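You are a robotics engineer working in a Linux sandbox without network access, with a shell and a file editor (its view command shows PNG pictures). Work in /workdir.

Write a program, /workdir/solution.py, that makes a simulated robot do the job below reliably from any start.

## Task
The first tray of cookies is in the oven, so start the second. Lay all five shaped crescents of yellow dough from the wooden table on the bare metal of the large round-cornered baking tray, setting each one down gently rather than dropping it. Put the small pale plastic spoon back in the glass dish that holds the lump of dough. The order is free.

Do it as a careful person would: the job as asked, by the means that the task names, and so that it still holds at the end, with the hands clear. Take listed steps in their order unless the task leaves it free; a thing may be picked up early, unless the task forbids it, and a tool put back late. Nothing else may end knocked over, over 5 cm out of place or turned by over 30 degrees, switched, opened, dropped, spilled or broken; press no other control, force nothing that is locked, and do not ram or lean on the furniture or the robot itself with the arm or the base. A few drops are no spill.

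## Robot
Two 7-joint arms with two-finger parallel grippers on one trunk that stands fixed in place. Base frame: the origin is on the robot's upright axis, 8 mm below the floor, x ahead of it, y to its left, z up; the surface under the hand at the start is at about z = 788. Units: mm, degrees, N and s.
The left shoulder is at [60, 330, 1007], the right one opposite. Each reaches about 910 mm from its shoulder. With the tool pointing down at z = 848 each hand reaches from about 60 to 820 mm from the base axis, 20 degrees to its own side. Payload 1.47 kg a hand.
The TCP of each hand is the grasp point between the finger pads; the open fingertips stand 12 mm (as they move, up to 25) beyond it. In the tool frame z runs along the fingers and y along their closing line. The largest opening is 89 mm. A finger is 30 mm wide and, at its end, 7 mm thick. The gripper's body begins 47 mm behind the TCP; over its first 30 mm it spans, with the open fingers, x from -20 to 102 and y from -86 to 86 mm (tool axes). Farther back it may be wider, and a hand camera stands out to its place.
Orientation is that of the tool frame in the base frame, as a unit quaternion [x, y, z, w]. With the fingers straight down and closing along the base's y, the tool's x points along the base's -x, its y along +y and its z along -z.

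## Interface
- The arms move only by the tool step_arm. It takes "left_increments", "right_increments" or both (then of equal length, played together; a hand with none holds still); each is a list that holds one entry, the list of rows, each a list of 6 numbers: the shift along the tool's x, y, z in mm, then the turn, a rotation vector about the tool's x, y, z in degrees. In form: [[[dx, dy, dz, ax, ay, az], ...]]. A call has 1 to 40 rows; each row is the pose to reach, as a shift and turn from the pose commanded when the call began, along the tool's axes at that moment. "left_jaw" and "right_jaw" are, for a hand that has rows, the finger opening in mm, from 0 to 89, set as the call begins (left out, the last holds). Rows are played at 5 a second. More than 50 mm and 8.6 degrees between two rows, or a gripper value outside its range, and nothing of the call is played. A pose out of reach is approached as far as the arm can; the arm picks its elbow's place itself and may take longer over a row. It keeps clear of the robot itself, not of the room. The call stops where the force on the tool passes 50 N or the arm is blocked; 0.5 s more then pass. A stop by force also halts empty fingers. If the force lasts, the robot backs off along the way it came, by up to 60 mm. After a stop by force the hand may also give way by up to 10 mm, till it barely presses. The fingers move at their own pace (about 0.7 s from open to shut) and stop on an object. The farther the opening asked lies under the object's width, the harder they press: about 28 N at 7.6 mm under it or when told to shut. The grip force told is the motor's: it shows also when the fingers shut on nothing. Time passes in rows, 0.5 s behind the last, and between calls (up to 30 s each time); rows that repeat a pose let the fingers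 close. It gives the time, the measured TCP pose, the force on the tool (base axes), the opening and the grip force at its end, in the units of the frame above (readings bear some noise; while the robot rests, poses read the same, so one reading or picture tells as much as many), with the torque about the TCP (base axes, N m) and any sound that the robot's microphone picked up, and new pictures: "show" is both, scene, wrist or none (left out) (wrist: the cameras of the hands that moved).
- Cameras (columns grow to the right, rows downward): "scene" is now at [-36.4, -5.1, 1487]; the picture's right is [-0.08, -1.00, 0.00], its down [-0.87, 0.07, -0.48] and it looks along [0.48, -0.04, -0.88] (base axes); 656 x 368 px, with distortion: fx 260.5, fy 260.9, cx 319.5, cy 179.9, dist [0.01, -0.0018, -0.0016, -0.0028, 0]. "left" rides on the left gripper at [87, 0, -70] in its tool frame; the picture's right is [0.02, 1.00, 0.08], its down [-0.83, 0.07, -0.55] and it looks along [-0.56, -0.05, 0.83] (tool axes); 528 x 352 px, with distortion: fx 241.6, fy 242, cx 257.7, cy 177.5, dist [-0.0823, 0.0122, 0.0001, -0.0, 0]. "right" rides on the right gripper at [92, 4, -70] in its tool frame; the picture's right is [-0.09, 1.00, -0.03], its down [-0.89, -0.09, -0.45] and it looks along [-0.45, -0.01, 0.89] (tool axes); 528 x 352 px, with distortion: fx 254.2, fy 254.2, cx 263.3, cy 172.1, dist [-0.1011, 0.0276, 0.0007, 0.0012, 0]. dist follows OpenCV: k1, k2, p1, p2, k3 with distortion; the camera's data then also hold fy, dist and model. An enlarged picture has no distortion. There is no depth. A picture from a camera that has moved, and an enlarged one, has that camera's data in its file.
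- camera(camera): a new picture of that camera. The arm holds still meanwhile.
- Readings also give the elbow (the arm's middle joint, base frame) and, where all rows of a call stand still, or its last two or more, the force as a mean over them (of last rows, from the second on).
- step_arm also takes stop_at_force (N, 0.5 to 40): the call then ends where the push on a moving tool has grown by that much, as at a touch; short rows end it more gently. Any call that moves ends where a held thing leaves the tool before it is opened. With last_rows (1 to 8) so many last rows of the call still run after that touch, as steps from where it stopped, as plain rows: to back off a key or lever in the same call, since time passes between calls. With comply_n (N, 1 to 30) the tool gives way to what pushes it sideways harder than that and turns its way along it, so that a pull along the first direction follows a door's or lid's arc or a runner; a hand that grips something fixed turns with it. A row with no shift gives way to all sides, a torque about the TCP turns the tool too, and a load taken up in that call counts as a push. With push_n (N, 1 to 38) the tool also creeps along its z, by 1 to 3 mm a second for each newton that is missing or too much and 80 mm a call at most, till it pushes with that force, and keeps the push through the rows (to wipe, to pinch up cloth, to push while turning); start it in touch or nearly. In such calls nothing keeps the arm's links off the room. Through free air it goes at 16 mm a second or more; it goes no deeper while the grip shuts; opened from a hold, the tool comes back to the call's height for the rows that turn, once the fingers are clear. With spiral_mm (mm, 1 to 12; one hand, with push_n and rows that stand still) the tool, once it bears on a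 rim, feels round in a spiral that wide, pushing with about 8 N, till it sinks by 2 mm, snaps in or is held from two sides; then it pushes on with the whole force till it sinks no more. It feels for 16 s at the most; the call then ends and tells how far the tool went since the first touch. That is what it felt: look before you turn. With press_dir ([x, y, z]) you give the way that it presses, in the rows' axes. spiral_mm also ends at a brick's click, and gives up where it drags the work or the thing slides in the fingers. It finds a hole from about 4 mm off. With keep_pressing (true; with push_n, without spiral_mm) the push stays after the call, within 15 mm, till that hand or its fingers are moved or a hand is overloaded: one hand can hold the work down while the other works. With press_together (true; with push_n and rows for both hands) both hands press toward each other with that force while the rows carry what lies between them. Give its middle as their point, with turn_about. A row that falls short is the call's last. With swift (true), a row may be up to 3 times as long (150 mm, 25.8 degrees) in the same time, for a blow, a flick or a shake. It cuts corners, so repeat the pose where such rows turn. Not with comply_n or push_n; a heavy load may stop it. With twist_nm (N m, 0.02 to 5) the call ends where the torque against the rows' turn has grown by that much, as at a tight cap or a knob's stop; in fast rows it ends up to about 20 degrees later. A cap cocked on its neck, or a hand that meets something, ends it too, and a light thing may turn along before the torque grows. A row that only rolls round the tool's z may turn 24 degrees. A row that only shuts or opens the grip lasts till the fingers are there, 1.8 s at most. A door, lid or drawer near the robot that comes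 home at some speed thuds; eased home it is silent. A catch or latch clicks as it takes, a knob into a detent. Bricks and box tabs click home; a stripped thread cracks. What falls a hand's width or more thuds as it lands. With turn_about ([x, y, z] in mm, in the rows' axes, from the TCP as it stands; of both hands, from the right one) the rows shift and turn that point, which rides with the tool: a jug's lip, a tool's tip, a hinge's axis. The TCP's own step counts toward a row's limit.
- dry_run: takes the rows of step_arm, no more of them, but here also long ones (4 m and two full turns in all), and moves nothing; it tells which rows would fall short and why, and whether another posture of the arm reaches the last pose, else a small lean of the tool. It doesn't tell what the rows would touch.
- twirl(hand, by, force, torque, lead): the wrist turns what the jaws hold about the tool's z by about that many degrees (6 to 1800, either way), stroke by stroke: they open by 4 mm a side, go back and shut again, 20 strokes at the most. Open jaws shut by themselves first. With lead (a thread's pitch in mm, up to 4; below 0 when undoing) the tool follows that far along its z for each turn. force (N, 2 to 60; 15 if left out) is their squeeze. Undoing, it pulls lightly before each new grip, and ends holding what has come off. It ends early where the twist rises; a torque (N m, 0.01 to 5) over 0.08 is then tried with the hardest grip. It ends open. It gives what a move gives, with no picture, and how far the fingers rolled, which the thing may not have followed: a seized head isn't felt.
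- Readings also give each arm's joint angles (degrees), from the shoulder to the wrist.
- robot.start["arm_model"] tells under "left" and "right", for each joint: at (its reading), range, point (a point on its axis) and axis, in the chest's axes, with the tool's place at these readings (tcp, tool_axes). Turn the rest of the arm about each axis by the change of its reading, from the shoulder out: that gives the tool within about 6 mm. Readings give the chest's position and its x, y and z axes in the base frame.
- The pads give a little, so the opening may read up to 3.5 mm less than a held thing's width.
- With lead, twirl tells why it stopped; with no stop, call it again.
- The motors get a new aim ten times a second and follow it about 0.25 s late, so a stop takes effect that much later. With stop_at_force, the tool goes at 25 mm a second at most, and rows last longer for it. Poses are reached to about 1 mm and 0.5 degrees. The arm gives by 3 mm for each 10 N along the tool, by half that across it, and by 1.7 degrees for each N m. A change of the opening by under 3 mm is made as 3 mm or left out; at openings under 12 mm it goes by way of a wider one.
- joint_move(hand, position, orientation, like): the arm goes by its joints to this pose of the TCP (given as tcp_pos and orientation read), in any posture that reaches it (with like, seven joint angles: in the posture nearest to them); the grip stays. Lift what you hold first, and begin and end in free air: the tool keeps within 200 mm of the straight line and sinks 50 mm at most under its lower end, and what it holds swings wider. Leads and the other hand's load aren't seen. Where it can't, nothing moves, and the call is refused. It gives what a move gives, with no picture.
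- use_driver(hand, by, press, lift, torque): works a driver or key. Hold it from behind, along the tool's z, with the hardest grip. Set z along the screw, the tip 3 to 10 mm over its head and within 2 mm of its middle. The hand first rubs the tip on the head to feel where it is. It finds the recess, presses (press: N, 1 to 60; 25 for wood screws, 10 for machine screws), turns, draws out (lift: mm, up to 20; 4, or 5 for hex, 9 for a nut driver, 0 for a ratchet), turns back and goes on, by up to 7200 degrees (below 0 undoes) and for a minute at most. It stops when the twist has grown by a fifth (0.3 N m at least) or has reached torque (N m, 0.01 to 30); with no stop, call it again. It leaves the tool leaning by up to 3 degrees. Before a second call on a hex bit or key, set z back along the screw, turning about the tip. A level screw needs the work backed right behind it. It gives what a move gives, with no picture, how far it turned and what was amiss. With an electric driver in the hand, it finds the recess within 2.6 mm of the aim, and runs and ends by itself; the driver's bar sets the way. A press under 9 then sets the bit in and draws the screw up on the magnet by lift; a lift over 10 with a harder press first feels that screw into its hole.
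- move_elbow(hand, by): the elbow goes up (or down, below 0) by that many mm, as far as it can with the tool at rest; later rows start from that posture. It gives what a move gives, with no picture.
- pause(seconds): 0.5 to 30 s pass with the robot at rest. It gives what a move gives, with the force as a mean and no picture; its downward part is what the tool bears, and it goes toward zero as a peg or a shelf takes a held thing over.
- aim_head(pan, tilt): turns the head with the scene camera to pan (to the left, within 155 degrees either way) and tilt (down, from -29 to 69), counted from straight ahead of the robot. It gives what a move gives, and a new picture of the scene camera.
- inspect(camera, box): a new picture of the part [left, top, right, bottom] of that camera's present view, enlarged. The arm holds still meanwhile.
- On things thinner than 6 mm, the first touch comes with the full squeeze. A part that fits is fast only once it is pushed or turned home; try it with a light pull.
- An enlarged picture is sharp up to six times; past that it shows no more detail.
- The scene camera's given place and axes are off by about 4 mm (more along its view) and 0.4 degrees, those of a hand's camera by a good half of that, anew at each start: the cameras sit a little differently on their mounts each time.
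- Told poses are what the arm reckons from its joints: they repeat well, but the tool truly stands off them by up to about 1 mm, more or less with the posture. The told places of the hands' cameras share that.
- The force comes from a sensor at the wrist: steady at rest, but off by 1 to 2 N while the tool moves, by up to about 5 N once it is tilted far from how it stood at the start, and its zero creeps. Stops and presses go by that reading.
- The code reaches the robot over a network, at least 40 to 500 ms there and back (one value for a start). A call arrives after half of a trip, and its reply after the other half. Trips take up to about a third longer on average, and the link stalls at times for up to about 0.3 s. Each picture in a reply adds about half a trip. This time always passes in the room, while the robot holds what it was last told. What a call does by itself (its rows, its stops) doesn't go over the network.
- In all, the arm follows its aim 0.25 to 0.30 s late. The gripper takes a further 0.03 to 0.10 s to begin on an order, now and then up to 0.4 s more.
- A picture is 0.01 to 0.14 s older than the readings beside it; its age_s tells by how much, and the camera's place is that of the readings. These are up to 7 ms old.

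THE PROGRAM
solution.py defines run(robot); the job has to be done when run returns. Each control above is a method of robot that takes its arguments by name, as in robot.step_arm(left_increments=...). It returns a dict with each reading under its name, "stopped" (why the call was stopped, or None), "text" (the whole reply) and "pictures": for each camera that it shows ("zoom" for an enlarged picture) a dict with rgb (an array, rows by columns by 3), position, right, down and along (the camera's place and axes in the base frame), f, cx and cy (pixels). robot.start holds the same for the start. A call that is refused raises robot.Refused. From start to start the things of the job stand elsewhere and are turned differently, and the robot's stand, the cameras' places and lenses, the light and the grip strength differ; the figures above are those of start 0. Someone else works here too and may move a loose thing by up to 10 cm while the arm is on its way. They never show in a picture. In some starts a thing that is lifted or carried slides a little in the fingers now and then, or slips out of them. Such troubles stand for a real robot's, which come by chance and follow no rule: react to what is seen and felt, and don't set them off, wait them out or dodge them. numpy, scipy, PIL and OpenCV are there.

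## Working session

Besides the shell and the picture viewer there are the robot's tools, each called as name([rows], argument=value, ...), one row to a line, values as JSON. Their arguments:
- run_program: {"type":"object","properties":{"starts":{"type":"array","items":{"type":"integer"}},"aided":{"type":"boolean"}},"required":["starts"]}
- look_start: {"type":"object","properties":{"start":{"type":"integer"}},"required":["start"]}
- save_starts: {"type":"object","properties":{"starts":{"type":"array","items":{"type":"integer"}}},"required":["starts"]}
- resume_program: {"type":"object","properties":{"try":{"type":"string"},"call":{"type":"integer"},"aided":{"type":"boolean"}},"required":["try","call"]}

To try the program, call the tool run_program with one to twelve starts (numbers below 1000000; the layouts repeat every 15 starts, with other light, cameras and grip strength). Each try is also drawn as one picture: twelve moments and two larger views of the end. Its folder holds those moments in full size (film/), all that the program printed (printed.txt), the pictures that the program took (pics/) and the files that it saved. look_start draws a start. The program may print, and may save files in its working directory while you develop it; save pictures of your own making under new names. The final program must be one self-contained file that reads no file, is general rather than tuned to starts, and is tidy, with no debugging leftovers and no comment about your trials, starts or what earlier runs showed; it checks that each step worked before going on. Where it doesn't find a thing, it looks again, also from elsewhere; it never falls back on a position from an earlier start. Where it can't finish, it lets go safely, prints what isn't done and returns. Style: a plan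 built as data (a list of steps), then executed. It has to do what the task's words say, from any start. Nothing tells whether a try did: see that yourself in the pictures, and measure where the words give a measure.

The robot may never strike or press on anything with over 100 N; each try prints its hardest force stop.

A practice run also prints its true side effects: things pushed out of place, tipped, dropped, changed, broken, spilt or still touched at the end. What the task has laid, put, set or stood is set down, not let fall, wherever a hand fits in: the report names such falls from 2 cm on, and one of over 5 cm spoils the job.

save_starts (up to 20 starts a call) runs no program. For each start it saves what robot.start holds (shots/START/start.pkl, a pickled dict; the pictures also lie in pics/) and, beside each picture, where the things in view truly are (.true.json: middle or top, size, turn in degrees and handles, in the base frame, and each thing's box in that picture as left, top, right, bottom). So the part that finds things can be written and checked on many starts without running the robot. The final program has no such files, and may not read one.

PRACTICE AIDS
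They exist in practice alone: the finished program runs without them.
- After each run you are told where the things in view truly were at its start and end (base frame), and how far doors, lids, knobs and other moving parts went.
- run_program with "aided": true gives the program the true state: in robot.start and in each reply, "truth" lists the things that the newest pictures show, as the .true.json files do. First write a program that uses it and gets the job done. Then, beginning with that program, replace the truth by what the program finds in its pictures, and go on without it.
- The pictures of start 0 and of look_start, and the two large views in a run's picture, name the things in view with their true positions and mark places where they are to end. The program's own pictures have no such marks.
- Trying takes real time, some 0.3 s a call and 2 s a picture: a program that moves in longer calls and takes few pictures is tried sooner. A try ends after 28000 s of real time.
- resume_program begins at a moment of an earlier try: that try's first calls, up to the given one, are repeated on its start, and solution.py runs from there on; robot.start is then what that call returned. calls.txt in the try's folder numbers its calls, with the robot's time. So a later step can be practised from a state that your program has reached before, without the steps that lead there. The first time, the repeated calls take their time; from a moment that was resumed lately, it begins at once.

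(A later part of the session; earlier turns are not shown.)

```bash
cd /workdir; python -c "
from PIL import Image
M=Image.new('RGB',(528*3,352*3))
for i in range(9):
    M.paste(Image.open(f'shots/{i}/pics/000_left.png'),(528*(i%3),352*(i//3)))
M.save(f'v/m0.png')
import cv2,scipy,numpy; print(cv2.__version__,scipy.__version__,numpy.__version__)
import pickle,numpy as np
from scipy.spatial.transform import Rotation as R
for i in range(20):
    s=pickle.load(open(f'shots/{i}/start.pkl','rb'))
    o=[]
    for h in ['left','right']:
        p=s['pictures'][h];M=R.from_quat(s[h+'_orientation']).as_matrix()
        o+=[(M.T@(p['position']-s[h+'_tcp_pos'])).round(),(M.T@p['along']).round(2),p['f']]
    print(i,*o,s['pictures']['scene']['f'],s['pictures']['scene']['position'], s['left_joint angles'])
"; python -c "import torch" ; python -c "import sklearn"; which gcc g++
```

```text
4.12.0 1.16.1 2.3.5
0 [ 87.  -1. -70.] [-0.56 -0.06  0.83] 241.6 [ 92.   5. -70.] [-0.45 -0.01  0.89] 254.2 260.5 [ -36.4   -5.1 1487. ] [49.0, -32.6, -26.2, 122.0, -13.7, 88.0, -152.9]
1 [ 89.  -2. -68.] [-0.5  -0.01  0.86] 236.6 [ 93.   3. -65.] [-0.53  0.06  0.85] 255.2 258.6 [ -28.8   -1.8 1495.2] [-62.0, -36.9, 50.3, 123.7, 27.8, 82.8, 158.2]
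2 [ 90.   0. -68.] [-0.52  0.    0.86] 218.8 [ 91.   7. -68.] [-0.52 -0.05  0.86] 238.8 270.8 [ -25.3    2.6 1499.7] [43.1, -19.7, -19.1, 121.9, -6.4, 76.9, -153.5]
3 [ 93.   4. -67.] [-0.54 -0.05  0.84] 223.1 [ 89.   5. -64.] [-0.48 -0.01  0.87] 285.5 252.7 [ -39.6  -17.7 1486.2] [30.1, -28.8, -13.1, 127.9, -6.3, 80.2, -160.3]
4 [ 85.  -5. -65.] [-0.57  0.06  0.82] 225.0 [ 83.  -0. -63.] [-0.55  0.06  0.84] 218.3 302.0 [ -41.9  -24.7 1486.2] [44.4, -36.6, -24.7, 127.8, -14.5, 86.3, -155.0]
5 [ 87.  -5. -71.] [-0.46 -0.01  0.89] 216.5 [ 93.  -1. -66.] [-0.54 -0.05  0.84] 214.3 260.3 [-3.050e+01  4.000e-01  1.493e+03] [67.0, -32.6, -26.5, 115.9, -13.9, 93.7, -136.7]
6 [ 90.  -2. -67.] [-0.45  0.02  0.89] 270.1 [ 89.  -3. -66.] [-0.47 -0.06  0.88] 234.5 309.9 [ -33.5  -11.8 1490.9] [101.8, -42.6, -66.2, 110.7, -38.3, 89.6, -136.9]
7 [ 94.  -1. -69.] [-0.51  0.05  0.86] 251.8 [ 91.   4. -70.] [-0.47 -0.04  0.88] 245.1 253.3 [-2.7300e+01  3.0000e-01  1.4969e+03] [85.8, -51.6, -54.1, 119.0, -39.6, 95.7, -139.6]
8 [ 88.  -5. -65.] [-0.5   0.02  0.87] 211.3 [ 85.   6. -66.] [-0.45  0.06  0.89] 263.0 281.0 [ -36.1  -10.2 1487.9] [66.8, -31.7, -26.3, 114.9, -13.5, 94.1, -137.0]
9 [ 95.  -0. -70.] [-0.52  0.03  0.85] 258.6 [ 87.  -0. -69.] [-0.54 -0.03  0.84] 204.1 312.4 [ -40.1  -26.7 1488.6] [-41.7, -15.3, 4.6, 114.8, 1.2, 80.4, 142.5]
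10 [ 87.   5. -70.] [-0.52 -0.03  0.85] 229.0 [ 90.  -3. -67.] [-0.44 -0.    0.9 ] 265.4 263.3 [ -29.7  -18.9 1497. ] [39.8, -35.3, -20.9, 120.9, -11.9, 92.6, -158.0]
11 [ 88.  -1. -68.] [-0.56 -0.03  0.83] 247.8 [ 94.  -3. -68.] [-0.49 -0.02  0.87] 247.1 270.5 [-3.4300e+01 -6.0000e-01  1.4888e+03] [69.4, -34.6, -40.5, 125.8, -21.9, 82.4, -142.6]
12 [ 93.  -1. -67.] [-0.45  0.03  0.89] 250.5 [ 89.  -5. -65.] [-0.59 -0.06  0.81] 284.6 296.5 [ -24.5   -2.3 1500.8] [47.5, -30.8, -24.8, 119.9, -12.3, 88.3, -153.7]
13 [ 89.  -5. -66.] [-0.56  0.02  0.83] 225.5 [ 88.   6. -65.] [-0.57  0.03  0.82] 237.7 251.1 [ -36.6  -29.3 1493.2] [-8.2, 8.9, -35.4, 99.0, 5.3, 73.8, 135.2]
14 [ 87.   4. -68.] [-0.58 -0.07  0.81] 240.7 [ 85.  -4. -66.] [-0.44 -0.01  0.9 ] 221.3 282.3 [ -28.8  -32.3 1504.5] [93.2, -41.2, -52.9, 120.0, -31.7, 88.2, -130.6]
15 [ 86.  -2. -69.] [-0.52 -0.01  0.85] 232.6 [ 92.   1. -69.] [-0.54 -0.06  0.84] 278.5 279.0 [ -29.2   -7.7 1495.1] [67.7, -40.0, -38.4, 124.9, -23.6, 88.6, -142.8]
16 [ 86.   0. -65.] [-0.58 -0.02  0.81] 234.3 [ 87.   2. -67.] [-0.56 -0.06  0.83] 215.0 267.6 [ -37.8    2.1 1485.6] [52.3, -35.9, -17.9, 118.3, -10.5, 96.1, -143.5]
17 [ 89.   3. -70.] [-0.51  0.04  0.86] 254.1 [ 89.   2. -67.] [-0.54 -0.02  0.84] 268.9 260.5 [ -38.8   -5.1 1484.9] [46.1, -32.5, -24.0, 119.3, -12.6, 90.9, -154.8]
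18 [ 88.  -3. -65.] [-0.51 -0.05  0.86] 246.6 [ 89.   3. -67.] [-0.55 -0.06  0.84] 219.5 279.9 [ -39.4    1.7 1484.1] [-94.1, -18.6, 33.1, 114.0, 10.1, 82.0, 116.2]
19 [ 91.   3. -69.] [-0.45 -0.01  0.89] 268.1 [ 87.   4. -64.] [-0.51 -0.02  0.86] 239.6 254.7 [ -37.2  -31.  1493.4] [46.1, -29.5, -24.2, 125.1, -11.7, 82.2, -153.8]Traceback (most recent call last):
  File "<string>", line 1, in <module>
    import torch
ModuleNotFoundError: No module named 'torch'
Traceback (most recent call last):
  File "<string>", line 1, in <module>
    import sklearn
ModuleNotFoundError: No module named 'sklearn'
which: no gcc in (/usr/local/sbin:/usr/local/bin:/usr/sbin:/usr/bin:/sbin:/bin)
which: no g++ in (/usr/local/sbin:/usr/local/bin:/usr/sbin:/usr/bin:/sbin:/bin)
```

View /workdir/v/m0.png

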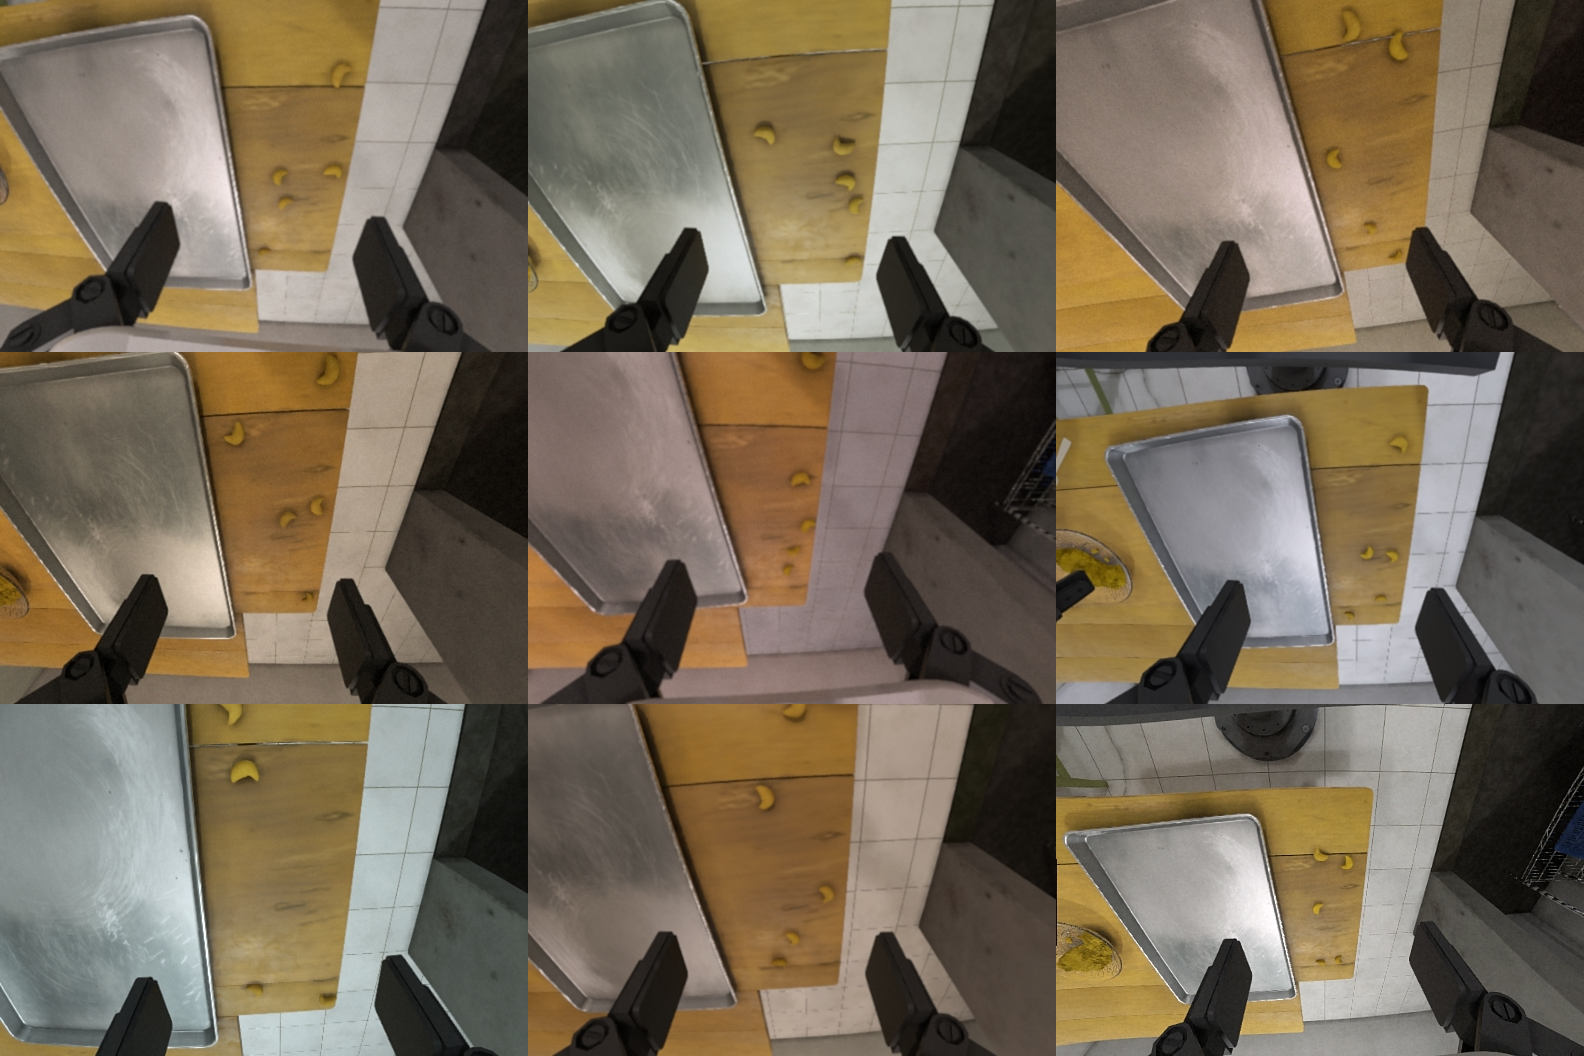

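```bash
cd /workdir; cat > exlib.py <<'E'
import numpy as np, cv2, pickle
from scipy.spatial.transform import Rotation as Rot
SH={'left':np.array([60,330.]),'right':np.array([60,-330.])}
def ori(yaw,tilt=0):
    # tool x points along heading yaw; tilt leans the fingers toward it
    return Rot.from_euler('z',yaw,degrees=True).as_matrix()@np.diag([1,-1,-1.])@Rot.from_euler('y',tilt,degrees=True).as_matrix()
class Arm:
    def __init__(s,robot,h):
        s.r=robot;s.h=h;s.take(robot.start);s.cp=s.p.copy();s.cR=s.R.copy();s.tilt=0
        y=np.degrees(np.arctan2(s.R[1,0],s.R[0,0]))%360
        j=s.rd['joint angles'][6]; ax=robot.start['arm_model'][h]['axis'][6][2]
        s.yaw=y if j*ax>0 else y-360
    def take(s,o):
        s.o=o;s.rd={k[len(s.h)+1:]:v for k,v in o.items() if k.startswith(s.h+'_')}
        s.p=np.array(s.rd['tcp_pos']);s.R=Rot.from_quat(s.rd['orientation']).as_matrix()
    def go(s,p=None,yaw=None,tilt=None,jaw=None,step=45,hold=0,quiet=False,**kw):
        p=s.cp if p is None else np.array(p,float);yaw=s.yaw if yaw is None else yaw;tilt=s.tilt if tilt is None else tilt
        n=int(max(1,np.ceil(np.linalg.norm(p-s.cp)/step),np.ceil(np.hypot(yaw-s.yaw,tilt-s.tilt)/7.5)))
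        rows=[]
        for t in list(np.arange(1,n+1)/n)+[1]*hold:
            Rr=ori(s.yaw+t*(yaw-s.yaw),s.tilt+t*(tilt-s.tilt))
            rows.append([*(s.cR.T@(p-s.cp)*t),*Rot.from_matrix(s.cR.T@Rr).as_rotvec(degrees=True)])
        a={s.h+'_increments':[[[float(x) for x in r] for r in rows]]}
        if jaw is not None:a[s.h+'_jaw']=float(jaw)
        o=s.r.step_arm(**a,**kw);s.take(o);s.yaw=yaw;s.tilt=tilt
        if o['stopped'] or np.linalg.norm(s.p-p)>4: s.cp=s.p.copy();s.cR=s.R.copy()
        else: s.cp=p.copy();s.cR=ori(yaw,tilt)
        if not quiet: print(s.h,'t',o['clock'],'->',p.round(1),round(yaw),tilt,'jaw',jaw,'| err',(s.p-p).round(1),Rot.from_matrix(s.R@ori(yaw,tilt).T).as_rotvec(degrees=True).round(1),'F',s.rd['wrist_force'],'w',s.rd['width'],s.rd['grasp_force'],'j7',s.rd['joint angles'][6],o['stopped'])
        return o
E
cat > ex1.py <<'E'
def run(robot):
    L=Arm(robot,'left');R=Arm(robot,'right')
    T=robot.start['truth']; print(type(T))
    T=T['things'] if isinstance(T,dict) else T
    tray=[t for t in T if 'tray' in t['name']][0]; z0=tray['foot_top_z'][0]
    C=[t for t in T if 'crescent' in t['name']]
    D=[]
    def keep(o,tag):
        for c,p in o['pictures'].items():
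            D.append((tag,c,p,o.get('truth')));print(tag,c,p['rgb'].shape,{k:v for k,v in p.items() if k in('f','cx','cy','fy','dist')})
    keep(R.go([450,-450,z0+300],0,30,show='wrist'),'rs')
    print(R.o['text'])
    keep(L.go([500,150,z0+350],0,30,show='both'),'ls')
    keep(robot.inspect(camera='left',box=[132,88,396,264]),'lz')
    for x in (350,500,650):
        keep(L.go([x,310,z0+140],0,30,show='wrist'),'strip')
    for c in C:
        keep(L.go([c['centre'][0],c['centre'][1],z0+90],0,0,show='wrist'),'hover')
        keep(robot.inspect(camera='left',box=[176,118,352,235]),'hz')
    for w in (89,60,40,30,20,12):
        L.go([450,300,z0+35],0,0,jaw=w,hold=4)
        L.go([450,300,z0+5],step=2,stop_at_force=3)
        print('touch',w,L.p[2]-z0)
        if w==89: print(L.o['text'])
        L.go([450,300,z0+35])
    pickle.dump(D,open('data.pkl','wb'))
    c=C[0];print(c)
    q=np.array(c['corners'])[:,:2];d=q[:,None]-q[None];i,j=np.unravel_index(np.argmax((d**2).sum(2)),(4,4))
    yaw=(np.degrees(np.arctan2(d[i,j,1],d[i,j,0]))+90)%180-90
    x,y,_=c['centre']
    L.go([x,y,z0+70],yaw,jaw=40,hold=2)
    keep(L.go([x,y,z0+27],step=10,show='wrist'),'down')
    for w in (26,23,20,17,14):
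        L.go(jaw=w,hold=3)
    keep(L.go([x,y,z0+70],step=10,show='wrist'),'up')
    x,y,_=tray['centre']
    L.go([x,y,z0+70],0)
    L.go([x,y,z0+38],step=10)
    L.go([x,y,z0+20],step=1,stop_at_force=2)
    L.go(jaw=35,hold=3)
    keep(L.go([x,y,z0+90],step=10,show='wrist'),'placed')
    keep(robot.inspect(camera='left',box=[176,118,352,235]),'hz')
    pickle.dump(D,open('data.pkl','wb'))
E
cat exlib.py ex1.py > solution.py
```

```text
(no output)
```

run_program(starts=[0], aided=true)

```text
start 0: the program ran to its end; ended at 102 s after 48 calls; force stops 0; side effects: none; picture: runs/002_start0/film.png
truly, at the start (base frame, mm): dough crescent middle [520.0, 373.0, 794.0]; round-cornered baking tray middle [607.0, 6.0, 803.0], turned -84.0 degrees; dough crescent middle [541.0, 276.0, 794.0]; dough crescent middle [751.0, 257.0, 794.0]; dough crescent middle [601.0, 291.0, 794.0]; dough crescent middle [359.0, 350.0, 794.0]; plastic spoon middle [332.0, -398.0, 790.0], turned -85.0 degrees; glass dish middle [535.0, -388.0, 810.0], turned -72.0 degrees; dough bit middle [506.0, -369.0, 798.0]; dough bit middle [540.0, -362.0, 797.0]; dough lump middle [548.0, -410.0, 808.0]
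truly, at the end (base frame, mm): dough crescent middle [606.0, 8.0, 797.0]; round-cornered baking tray middle [607.0, 6.0, 803.0], turned -84.0 degrees; dough crescent middle [541.0, 276.0, 794.0]; dough crescent middle [751.0, 257.0, 794.0]; dough crescent middle [601.0, 291.0, 794.0]; dough crescent middle [359.0, 350.0, 794.0]; plastic spoon middle [332.0, -398.0, 790.0], turned -85.0 degrees; glass dish middle [535.0, -388.0, 810.0], turned -72.0 degrees; dough lump middle [548.0, -410.0, 808.0]; dough bit middle [506.0, -369.0, 798.0]; dough bit middle [540.0, -362.0, 797.0]; hand mixer middle [692.0, -652.0, 863.0], turned -83.0 degrees
 0. ] F [0.3, 0.1, -0.2] w 12.0 0.1 j7 4.3 None
{'name': 'dough crescent', 'centre': [520.0, 373.0, 794.0], 'corners': [[529.0, 388.0, 794.0], [517.0, 386.0, 792.0], [515.0, 362.0, 795.0], [521.0, 358.0, 795.0]], 'top_z': 801.0}
left t 69.8 -> [520. 373. 858.] 75 0 jaw 40 | err [0.3 0.4 0.2] [-0.1 -0.2  0.1] F [0.1, 0.2, -0.1] w 40.0 0.1 j7 67.5 None
left t 71.7 -> [520. 373. 815.] 75 0 jaw None | err [-0.4 -0.2 -0.5] [-0.1 -0.1 -0. ] F [0.3, 0.3, 0.2] w 40.0 0.1 j7 65.9 None
down left (352, 528, 3) {'f': 241.6, 'cx': 257.7, 'cy': 177.5, 'fy': 242.0, 'dist': array([-0.0823,  0.0122,  0.0001, -0.    ,  0.    ])}
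left t 73.9 -> [520. 373. 815.] 75 0 jaw 26 | err [-0.5 -0.2 -0.2] [-0.1 -0.2 -0. ] F [0.2, 0.4, 0.1] w 26.0 0.0 j7 65.9 None
left t 75.5 -> [520. 373. 815.] 75 0 jaw 23 | err [-0.5 -0.2 -0.2] [-0.1 -0.2 -0. ] F [0.1, 0.3, 0.2] w 22.8 0.1 j7 65.9 None
left t 77.2 -> [520. 373. 815.] 75 0 jaw 20 | err [-0.5 -0.2 -0.2] [-0.1 -0.2 -0. ] F [0.1, 0.2, 0.3] w 20.0 0.1 j7 65.9 None
left t 83.8 -> [520. 373. 815.] 75 0 jaw 17 | err [-0.5 -0.2 -0.2] [-0.1 -0.2 -0. ] F [0.1, 0.3, 0.3] w 16.1 0.6 j7 65.9 None
left t 85.7 -> [520. 373. 815.] 75 0 jaw 14 | err [-0.5 -0.2 -0.2] [-0.1 -0.2 -0. ] F [0.1, 0.2, 0.3] w 13.1 0.2 j7 65.9 None
left t 87.5 -> [520. 373. 858.] 75 0 jaw None | err [-0.2  0.2  0.2] [-0.1 -0.2 -0. ] F [0.2, 0.5, -0.2] w 13.1 0.1 j7 67.5 None
up left (352, 528, 3) {'f': 241.6, 'cx': 257.7, 'cy': 177.5, 'fy': 242.0, 'dist': array([-0.0823,  0.0122,  0.0001, -0.    ,  0.    ])}
left t 90.8 -> [607.   6. 858.] 0 0 jaw None | err [-0.3  0.   0.2] [0.3 0.  0.1] F [0.4, 0.2, -0.1] w 13.1 0.5 j7 33.4 None
left t 92.5 -> [607.   6. 826.] 0 0 jaw None | err [-1.2  0.   0.2] [0.2 0.  0.2] F [0.4, 0.3, 0.1] w 13.1 0.4 j7 33.7 None
left t 95.8 -> [607.   6. 808.] 0 0 jaw None | err [-0.6 -0.1  8.8] [0.1 0.  0.2] F [-0.1, 0.3, 0.8] w 13.1 0.1 j7 33.7 stopped in row 12 (left hand): the force on the tool changed by as much as was asked; the commanded pose now lies on the row's line, as far along as the tool got
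left t 97.5 -> [606.4   5.9 816.8] 0 0 jaw 35 | err [0.1 0.2 0.2] [-0.3  0.  -0.3] F [0.1, 0.2, 0.2] w 35.2 0.0 j7 32.9 None
left t 100.6 -> [607.   6. 878.] 0 0 jaw None | err [-0.3 -0.1 -1.3] [-0.3  0.  -0.3] F [0.1, 0.2, -0.1] w 35.2 0.0 j7 32.6 None
placed left (352, 528, 3) {'f': 241.6, 'cx': 257.7, 'cy': 177.5, 'fy': 242.0, 'dist': array([-0.0823,  0.0122,  0.0001, -0.    ,  0.    ])}
hz zoom (354, 528, 3) {'f': 713.0, 'cx': 244.5, 'cy': 180.0}
```

```bash
cd /workdir; ls runs/002_start0 runs/002_start0/pics | head -60; grep -v "^left_\|^right_\|^hover\|^hz\|^strip" runs/002_start0/printed.txt | cut -c1-190 | head -60
```

```text
runs/002_start0:
calls.txt
data.pkl
film
film.png
pics
printed.txt
solution.py

runs/002_start0/pics:
000_left.json
000_left.png
000_right.json
000_right.png
000_scene.json
000_scene.png
001_right.json
001_right.png
003_left.json
003_left.png
003_scene.json
003_scene.png
004_zoom.json
004_zoom.png
005_left.json
005_left.png
006_left.json
006_left.png
008_left.json
008_left.png
009_left.json
009_left.png
010_zoom.json
010_zoom.png
011_left.json
011_left.png
013_zoom.json
013_zoom.png
014_left.json
014_left.png
015_zoom.json
015_zoom.png
016_left.json
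016_left.png
018_zoom.json
018_zoom.png
019_left.json
019_left.png
020_zoom.json
020_zoom.png
047_left.json
047_left.png
055_left.json
055_left.png
062_left.json
062_left.png
063_zoom.json
063_zoom.png
<class 'list'>
right t 5.7 -> [ 450. -450. 1088.] 0 30 jaw None | err [-0.3 -0.6  0.6] [ 0.1 -0.1  0. ] F [-0.1, -0.8, 0.3] w 88.8 0.1 j7 -18.0 None
rs right (352, 528, 3) {'f': 254.2, 'cx': 263.3, 'cy': 172.1, 'fy': 254.2, 'dist': array([-0.1011,  0.0276,  0.0007,  0.0012,  0.    ])}
clock: 5.7
right joints allow a turn about the tool's z of: [240.0, -200.0]
chest position: [-0.1, 0.0, 1007.0]
chest axes: [[1.0, 0.0, 0.0], [0.0, 1.0, 0.0], [0.0, 0.0, 1.0]]
head pan, tilt: [-4.4, 61.3]
left t 11.8 -> [ 500.  150. 1138.] 0 30 jaw None | err [ 0.5 -0.2 -0.1] [-0.4 -0.   0. ] F [-0.3, 0.3, 0.0] w 88.8 0.1 j7 29.2 None
ls scene (368, 656, 3) {'f': 260.5, 'cx': 319.5, 'cy': 179.9, 'fy': 260.9, 'dist': array([ 0.01  , -0.0018, -0.0016, -0.0028,  0.    ])}
ls left (352, 528, 3) {'f': 241.6, 'cx': 257.7, 'cy': 177.5, 'fy': 242.0, 'dist': array([-0.0823,  0.0122,  0.0001, -0.    ,  0.    ])}
lz zoom (354, 528, 3) {'f': 465.9, 'cx': 250.7, 'cy': 180.0}
left t 15.1 -> [350. 310. 928.] 0 30 jaw None | err [ 0.2 -0.3 -0.9] [-0.3 -0.1 -0.2] F [-0.1, 0.3, -0.1] w 88.8 0.1 j7 13.8 None
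left t 17.1 -> [500. 310. 928.] 0 30 jaw None | err [ 0.5 -0.4 -0.7] [-0.3  0.1 -0.3] F [-0.3, 0.5, -0.2] w 88.8 0.1 j7 12.5 None
left t 18.9 -> [650. 310. 928.] 0 30 jaw None | err [ 0.9 -1.  -0.2] [-0.4  0.1 -0.3] F [0.0, 0.4, 0.1] w 88.8 0.2 j7 -0.4 None
left t 20.8 -> [520. 373. 878.] 0 0 jaw None | err [ 0.4 -0.7 -0.2] [-0.2 -0.3  0. ] F [0.3, 0.2, -0.1] w 88.8 0.1 j7 -6.7 None
left t 23.0 -> [541. 276. 878.] 0 0 jaw None | err [ 0.6 -0.6 -0.2] [ 0.  -0.2  0.1] F [-0.1, 0.6, 0.0] w 88.8 0.0 j7 5.3 None
left t 25.6 -> [751. 257. 878.] 0 0 jaw None | err [-0.2 -0.2 -0.6] [-0.1  0.   0.1] F [0.2, 0.2, 0.3] w 88.8 0.2 j7 4.0 None
left t 28.1 -> [601. 291. 878.] 0 0 jaw None | err [0.  0.  0.6] [-0.1 -0.5  0. ] F [0.3, 0.1, 0.2] w 88.8 0.1 j7 1.8 None
left t 30.8 -> [359. 350. 878.] 0 0 jaw None | err [ 0.3 -0.4 -0.9] [-0.1 -0.3  0. ] F [0.2, 0.0, 0.2] w 88.8 0.1 j7 2.1 None
left t 33.8 -> [450. 300. 823.] 0 0 jaw 89 | err [ 0.7  0.  -0.6] [-0.1  0.   0. ] F [-0.2, 0.2, 0.2] w 88.8 0.0 j7 4.3 None
left t 37.2 -> [450. 300. 793.] 0 0 jaw None | err [0.5 0.1 7.6] [0. 0. 0.] F [0.0, 0.2, 0.5] w 88.8 0.1 j7 3.6 stopped in row 13 (left hand): the force on the tool changed by as much as was
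touch 89 12.600000000000023
clock: 37.2
left joints allow a turn about the tool's z of: [180.0, -170.0]
chest position: [-0.1, 0.0, 1007.0]
chest axes: [[1.0, 0.0, 0.0], [0.0, 1.0, 0.0], [0.0, 0.0, 1.0]]
head pan, tilt: [-4.4, 61.3]
stopped in row 13 (left hand): the force on the tool changed by as much as was asked; the commanded pose now lies on the row's line, as far along as the tool got
left t 38.3 -> [450. 300. 823.] 0 0 jaw None | err [0.1 0.3 0. ] [-0.1 -0.1  0. ] F [0.1, 0.2, 0.1] w 88.8 0.1 j7 4.4 None
left t 40.6 -> [450. 300. 823.] 0 0 jaw 60 | err [0.2 0.2 0.2] [-0.1 -0.1  0. ] F [0.0, 0.3, -0.1] w 60.0 0.0 j7 4.4 None
left t 43.2 -> [450. 300. 793.] 0 0 jaw None | err [ 0.3 -0.5 16.4] [-0.1  0.   0. ] F [0.2, 0.1, 0.1] w 60.0 0.1 j7 4.0 stopped in row 9 (left hand): the force on the tool changed by as muc
touch 60 21.399999999999977
left t 44.2 -> [450. 300. 823.] 0 0 jaw None | err [-0.5 -0.4  0.4] [-0.1 -0.1  0. ] F [0.1, 0.2, -0.1] w 60.0 0.1 j7 4.4 None
left t 46.5 -> [450. 300. 823.] 0 0 jaw 40 | err [-0.5 -0.4  0.1] [-0.1 -0.1  0. ] F [0.0, 0.1, 0.0] w 40.0 0.1 j7 4.4 None
left t 48.8 -> [450. 300. 793.] 0 0 jaw None | err [-0.1 -0.4 19.6] [-0.1  0.   0. ] F [0.1, 0.2, 0.3] w 40.0 0.1 j7 4.1 stopped in row 7 (left hand): the force on the tool changed by as muc
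touch 40 24.600000000000023
left t 50.0 -> [450. 300. 823.] 0 0 jaw None | err [-0.7  0.9  0.2] [-0.1 -0.1  0. ] F [-0.1, 0.3, -0.1] w 40.0 0.0 j7 4.3 None
left t 52.0 -> [450. 300. 823.] 0 0 jaw 30 | err [-0.3  0.7  0.1] [ 0.5 -0.1  0. ] F [-0.1, 0.2, -0.2] w 29.9 0.0 j7 5.1 None
left t 54.2 -> [450. 300. 793.] 0 0 jaw None | err [ 0.2  0.6 20.6] [ 0.5 -0.1  0. ] F [0.1, 0.1, 0.2] w 29.9 0.0 j7 4.8 stopped in row 7 (left hand): the force on the tool changed by as muc
touch 30 25.600000000000023
left t 55.3 -> [450. 300. 823.] 0 0 jaw None | err [-0.4  0.2  0.1] [-0.1 -0.1  0. ] F [0.1, 0.2, 0.0] w 29.9 0.1 j7 4.3 None
left t 57.8 -> [450. 300. 823.] 0 0 jaw 20 | err [-0.5  0.2 -0.1] [-0.1 -0.1  0. ] F [0.1, 0.2, -0.1] w 20.0 0.1 j7 4.3 None
left t 60.0 -> [450. 300. 793.] 0 0 jaw None | err [-0.2 -0.6 20.7] [-0.1 -0.1  0. ] F [0.0, 0.1, 0.3] w 20.0 0.0 j7 4.2 stopped in row 7 (left hand): the force on the tool changed by as muc
touch 20 25.700000000000045
left t 61.0 -> [450. 300. 823.] 0 0 jaw None | err [-1.2  0.7 -0.1] [-0.1  0.2  0. ] F [-0.3, 0.3, 0.0] w 20.0 0.1 j7 4.3 None
left t 63.1 -> [450. 300. 823.] 0 0 jaw 12 | err [-0.5  0.6  0.4] [-0.1  0.2  0. ] F [0.2, 0.4, -0.1] w 12.0 0.0 j7 4.3 None
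left t 65.3 -> [450. 300. 793.] 0 0 jaw None | err [-0.1  0.6 20.7] [-0.1  0.3  0. ] F [0.1, 0.2, -0.2] w 12.0 0.1 j7 4.0 stopped in row 7 (left hand): the force on the tool changed by as mu
touch 12 25.700000000000045
left t 66.4 -> [450. 300. 823.] 0 0 jaw None | err [-0.6  0.3  0.1] [-0.1 -0.3  0. ] F [0.3, 0.1, -0.2] w 12.0 0.1 j7 4.3 None
{'name': 'dough crescent', 'centre': [520.0, 373.0, 794.0], 'corners': [[529.0, 388.0, 794.0], [517.0, 386.0, 792.0], [515.0, 362.0, 795.0], [521.0, 358.0, 795.0]], 'top_z': 801.0}
left t 69.8 -> [520. 373. 858.] 75 0 jaw 40 | err [0.3 0.4 0.2] [-0.1 -0.2  0.1] F [0.1, 0.2, -0.1] w 40.0 0.1 j7 67.5 None
left t 71.7 -> [520. 373. 815.] 75 0 jaw None | err [-0.4 -0.2 -0.5] [-0.1 -0.1 -0. ] F [0.3, 0.3, 0.2] w 40.0 0.1 j7 65.9 None
down left (352, 528, 3) {'f': 241.6, 'cx': 257.7, 'cy': 177.5, 'fy': 242.0, 'dist': array([-0.0823,  0.0122,  0.0001, -0.    ,  0.    ])}
left t 73.9 -> [520. 373. 815.] 75 0 jaw 26 | err [-0.5 -0.2 -0.2] [-0.1 -0.2 -0. ] F [0.2, 0.4, 0.1] w 26.0 0.0 j7 65.9 None
left t 75.5 -> [520. 373. 815.] 75 0 jaw 23 | err [-0.5 -0.2 -0.2] [-0.1 -0.2 -0. ] F [0.1, 0.3, 0.2] w 22.8 0.1 j7 65.9 None
left t 77.2 -> [520. 373. 815.] 75 0 jaw 20 | err [-0.5 -0.2 -0.2] [-0.1 -0.2 -0. ] F [0.1, 0.2, 0.3] w 20.0 0.1 j7 65.9 None
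left t 83.8 -> [520. 373. 815.] 75 0 jaw 17 | err [-0.5 -0.2 -0.2] [-0.1 -0.2 -0. ] F [0.1, 0.3, 0.3] w 16.1 0.6 j7 65.9 None
left t 85.7 -> [520. 373. 815.] 75 0 jaw 14 | err [-0.5 -0.2 -0.2] [-0.1 -0.2 -0. ] F [0.1, 0.2, 0.3] w 13.1 0.2 j7 65.9 None
left t 87.5 -> [520. 373. 858.] 75 0 jaw None | err [-0.2  0.2  0.2] [-0.1 -0.2 -0. ] F [0.2, 0.5, -0.2] w 13.1 0.1 j7 67.5 None
```

```bash
cd /workdir; cat > mon.py <<'E'
import numpy as np, cv2
def montage(ims,path,cols=3,size=None,labels=None):
    if size is None: size=(max(i.shape[1] for i in ims),max(i.shape[0] for i in ims))
    w,h=size;rows=(len(ims)+cols-1)//cols
    M=np.zeros((rows*h,cols*w,3),np.uint8)
    for k,im in enumerate(ims):
        im=np.clip(np.nan_to_num(im),0,255).astype(np.uint8)
        if im.ndim==2: im=np.dstack([im]*3)
        s=min(w/im.shape[1],h/im.shape[0]); im=cv2.resize(im,(int(im.shape[1]*s),int(im.shape[0]*s)),interpolation=cv2.INTER_AREA if s<1 else cv2.INTER_LINEAR)
        if labels: cv2.putText(im,str(labels[k]),(3,13),0,0.45,(0,255,255),1)
        M[k//cols*h:k//cols*h+im.shape[0],k%cols*w:k%cols*w+im.shape[1]]=im
    cv2.imwrite(path,M[...,::-1])
E
python -c "
import pickle
from mon import *
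D=pickle.load(open('runs/002_start0/data.pkl','rb'))
print([(i,d[0],d[1]) for i,d in enumerate(D)])
montage([D[i][2]['rgb'] for i in [0,1,2,4,5,7,15,16,17,18,19,20]],'v/m0.png',3)
"
```

```text
[(0, 'rs', 'right'), (1, 'ls', 'scene'), (2, 'ls', 'left'), (3, 'lz', 'zoom'), (4, 'strip', 'left'), (5, 'strip', 'left'), (6, 'strip', 'left'), (7, 'hover', 'left'), (8, 'hz', 'zoom'), (9, 'hover', 'left'), (10, 'hz', 'zoom'), (11, 'hover', 'left'), (12, 'hz', 'zoom'), (13, 'hover', 'left'), (14, 'hz', 'zoom'), (15, 'hover', 'left'), (16, 'hz', 'zoom'), (17, 'down', 'left'), (18, 'up', 'left'), (19, 'placed', 'left'), (20, 'hz', 'zoom')]
```

View /workdir/v/m0.png

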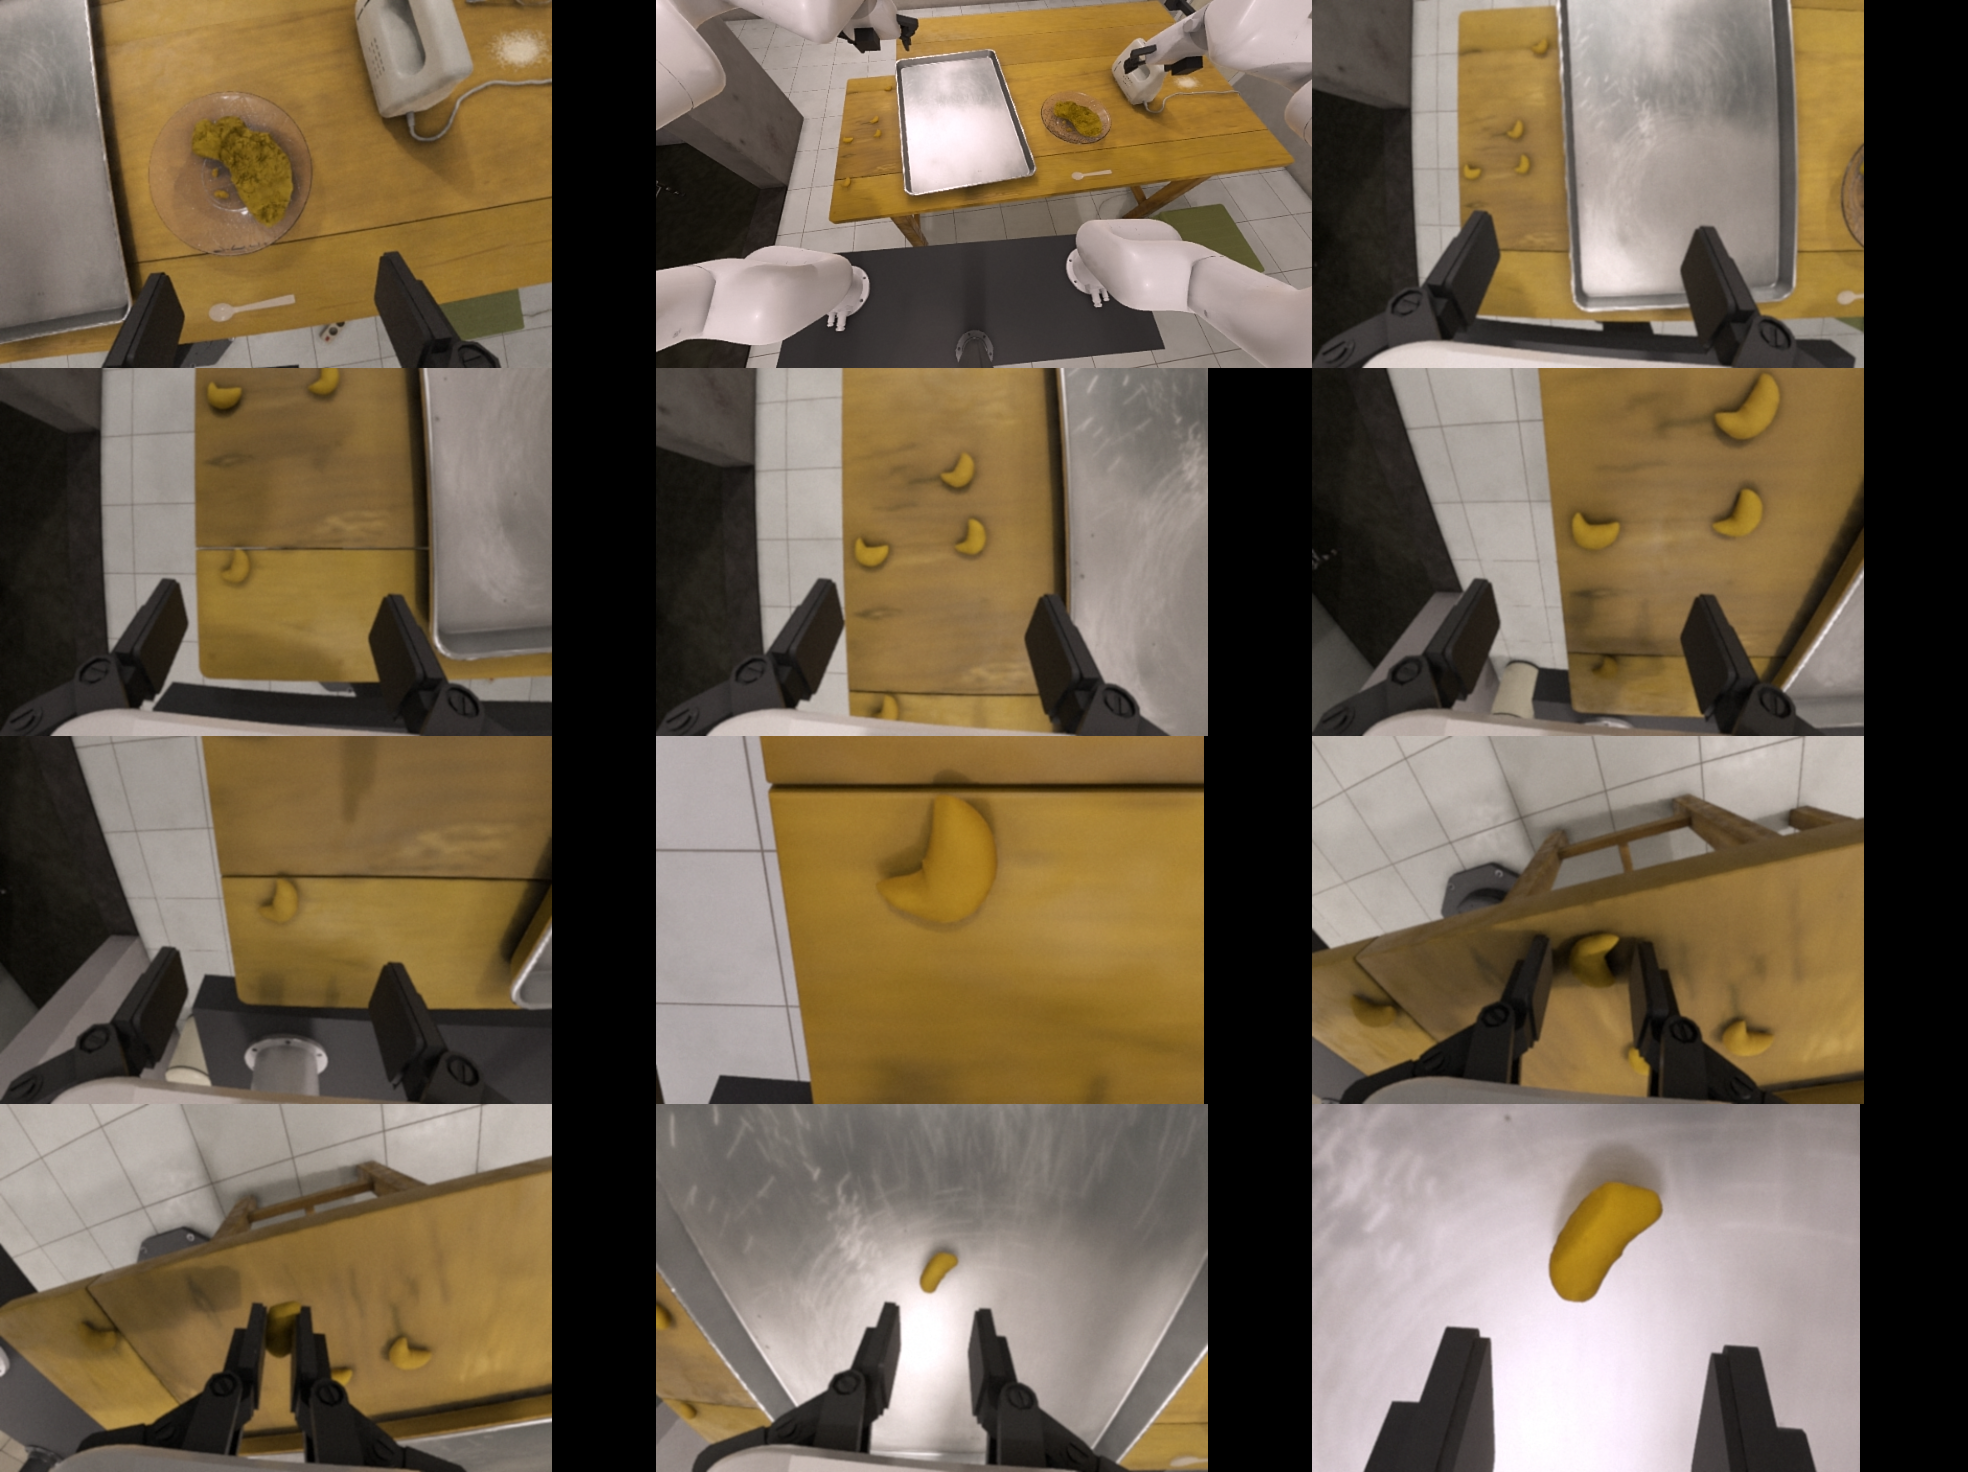

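```bash
cd /workdir; python -c "
import pickle
D=pickle.load(open('runs/002_start0/data.pkl','rb'))
for i in (7,17,18,19,20):
    print(i)
    for t in D[i][3]:
        if 'cres' in t['name'] and (t['centre'][1]>360 or t['centre'][1]<100): print(t)
"; sed -n 44,66p runs/002_start0/calls.txt | cut -c1-200; ls runs/002_start0/film
```

```text
7
{'name': 'dough crescent', 'centre': [520.0, 373.0, 794.0], 'corners': [[529.0, 388.0, 794.0], [517.0, 386.0, 792.0], [515.0, 362.0, 795.0], [521.0, 358.0, 795.0]], 'top_z': 801.0}
17
{'name': 'dough crescent', 'centre': [520.0, 373.0, 794.0], 'corners': [[529.0, 388.0, 794.0], [517.0, 386.0, 792.0], [515.0, 362.0, 795.0], [521.0, 358.0, 795.0]], 'top_z': 801.0}
18
{'name': 'dough crescent', 'centre': [521.0, 373.0, 838.0], 'corners': [[531.0, 388.0, 838.0], [519.0, 388.0, 836.0], [513.0, 362.0, 839.0], [518.0, 358.0, 838.0]], 'top_z': 846.0}
19
{'name': 'dough crescent', 'centre': [606.0, 8.0, 797.0], 'corners': [[621.0, 6.0, 795.0], [598.0, 18.0, 799.0], [591.0, 15.0, 798.0], [618.0, -5.0, 796.0]], 'top_z': 805.0}
20
{'name': 'dough crescent', 'centre': [606.0, 8.0, 797.0], 'corners': [[621.0, 6.0, 795.0], [598.0, 18.0, 799.0], [591.0, 15.0, 798.0], [618.0, -5.0, 796.0]], 'top_z': 805.0}
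44 92.5 s step_arm
45 95.8 s step_arm
46 97.5 s step_arm
47 100.6 s step_arm
48 101.1 s inspect
00_0s.png
01_12s.png
02_17s.png
03_28s.png
04_34s.png
05_46s.png
06_52s.png
07_63s.png
08_70s.png
09_84s.png
10_91s.png
11_102s.png
```

View /workdir/runs/002_start0/film.png

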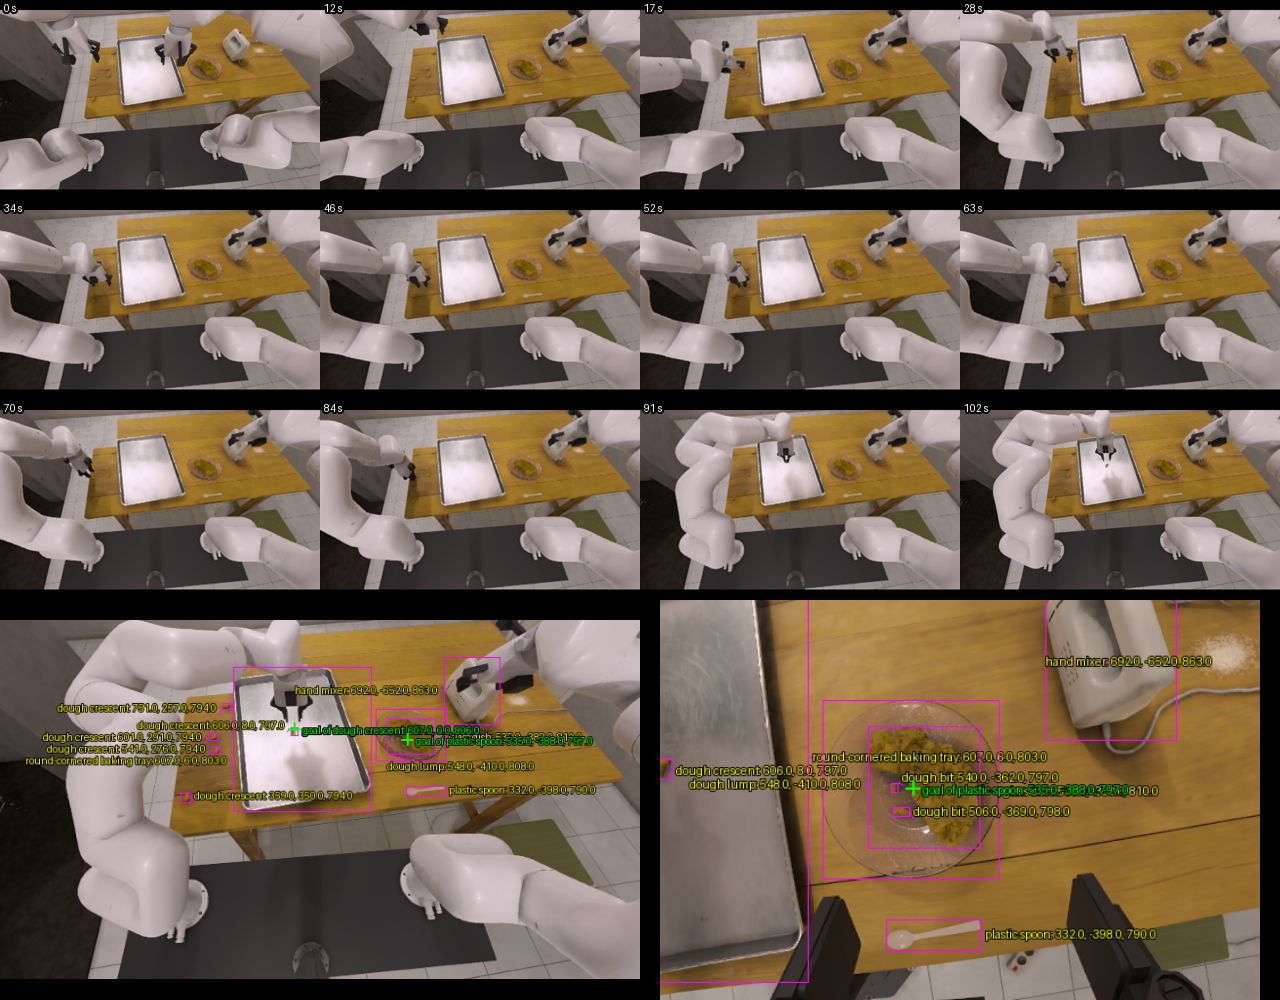

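```bash
cd /workdir; cat >> exlib.py <<'E'
def project(p,X):
    d=np.asarray(X,float)-p['position'];z=d@p['along'];x=d@p['right']/z;y=d@p['down']/z
    if 'dist' in p:
        k1,k2,p1,p2,k3=p['dist'];r=x*x+y*y;g=1+r*(k1+r*(k2+r*k3))
        x,y=x*g+2*p1*x*y+p2*(r+2*x*x),y*g+p1*(r+2*y*y)+2*p2*x*y
    return np.stack([p['f']*x+p['cx'],p.get('fy',p['f'])*y+p['cy']],-1)
def zoom(robot,cam,p,X,half):
    h,w=p['rgb'].shape[:2]
    q=project(p,np.array(X)+half*np.array([[1,1,0],[1,-1,0],[-1,1,0],[-1,-1,0]]))
    a=np.clip(q.min(0),0,[w-20,h-20]);b=np.clip(q.max(0),20,[w,h])
    return robot.inspect(camera=cam,box=[int(v) for v in (*a,*b)])
def camat(A,X,yaw=0,tilt=30,**kw):
    p=A.r.start['pictures'][A.h];M=Rot.from_quat(A.r.start[A.h+'_orientation']).as_matrix()
    off=M.T@(p['position']-A.r.start[A.h+'_tcp_pos'])
    return A.go(np.array(X,float)-ori(yaw,tilt)@off,yaw,tilt,**kw)
E
cat > ex2.py <<'E'
def run(robot):
    L=Arm(robot,'left');R=Arm(robot,'right')
    T=robot.start['truth']
    get=lambda n:[t for t in T if n in t['name']]
    tray=get('tray')[0]; z0=tray['foot_top_z'][0]
    D=[]
    def keep(o,tag):
        for c,p in o['pictures'].items():
            D.append((tag,c,p,o.get('truth')))
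        return p
    keep(camat(R,[560,-450,z0+480],show='wrist'),'survey')
    keep(camat(L,[560,250,z0+480],show='wrist'),'survey')
    o=robot.aim_head(pan=-8,tilt=55);keep(o,'head');T=o['truth']
    keep(camat(L,[580,0,z0+500],show='wrist'),'tray')
    C=get('crescent')
    ym=np.mean([c['centre'][1] for c in C])
    for x in (720,520,320):
        p=keep(camat(L,[x,ym,z0+330],show='wrist'),'strip')
        keep(zoom(robot,'left',p,[x+20,ym,z0],140),'stripz')
    for c in C:
        q=np.array(c['corners'])[:,:2];d=q[:,None]-q[None];i,j=np.unravel_index(np.argmax((d**2).sum(2)),(4,4))
        yaw=(np.degrees(np.arctan2(d[i,j,1],d[i,j,0]))+90)%180-90
        x,y,_=c['centre']
        p=keep(camat(L,[x,y,z0+200],show='wrist'),'top')
        keep(zoom(robot,'left',p,[x,y,z0],45),'topz')
        p=keep(L.go([x,y,z0+65],yaw,0,jaw=44,show='wrist'),'hover')
        keep(zoom(robot,'left',p,[x,y,z0],40),'hoverz')
        L.go([x,y,z0+100],jaw=89)
    x,y,_=get('glass')[0]['centre']
    for dx,dy in((0,0),(-40,70)):
        p=keep(camat(R,[x-40+dx,y+dy,z0+380],show='wrist'),'dish')
        keep(zoom(robot,'right',p,[x,y,z0+30],140),'dishz')
    s=get('spoon')[0];x,y,_=s['centre']
    p=keep(camat(R,[x,y,z0+280],show='wrist'),'spoon')
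    keep(zoom(robot,'right',p,[x,y,z0],85),'spoonz')
    p=keep(R.go([x,y,z0+80],(s['yaw']+110)%180-110,0,jaw=44,show='wrist'),'shover')
    pickle.dump((z0,D),open('data.pkl','wb'))
E
cat exlib.py ex2.py > solution.py
```

```text
(no output)
```

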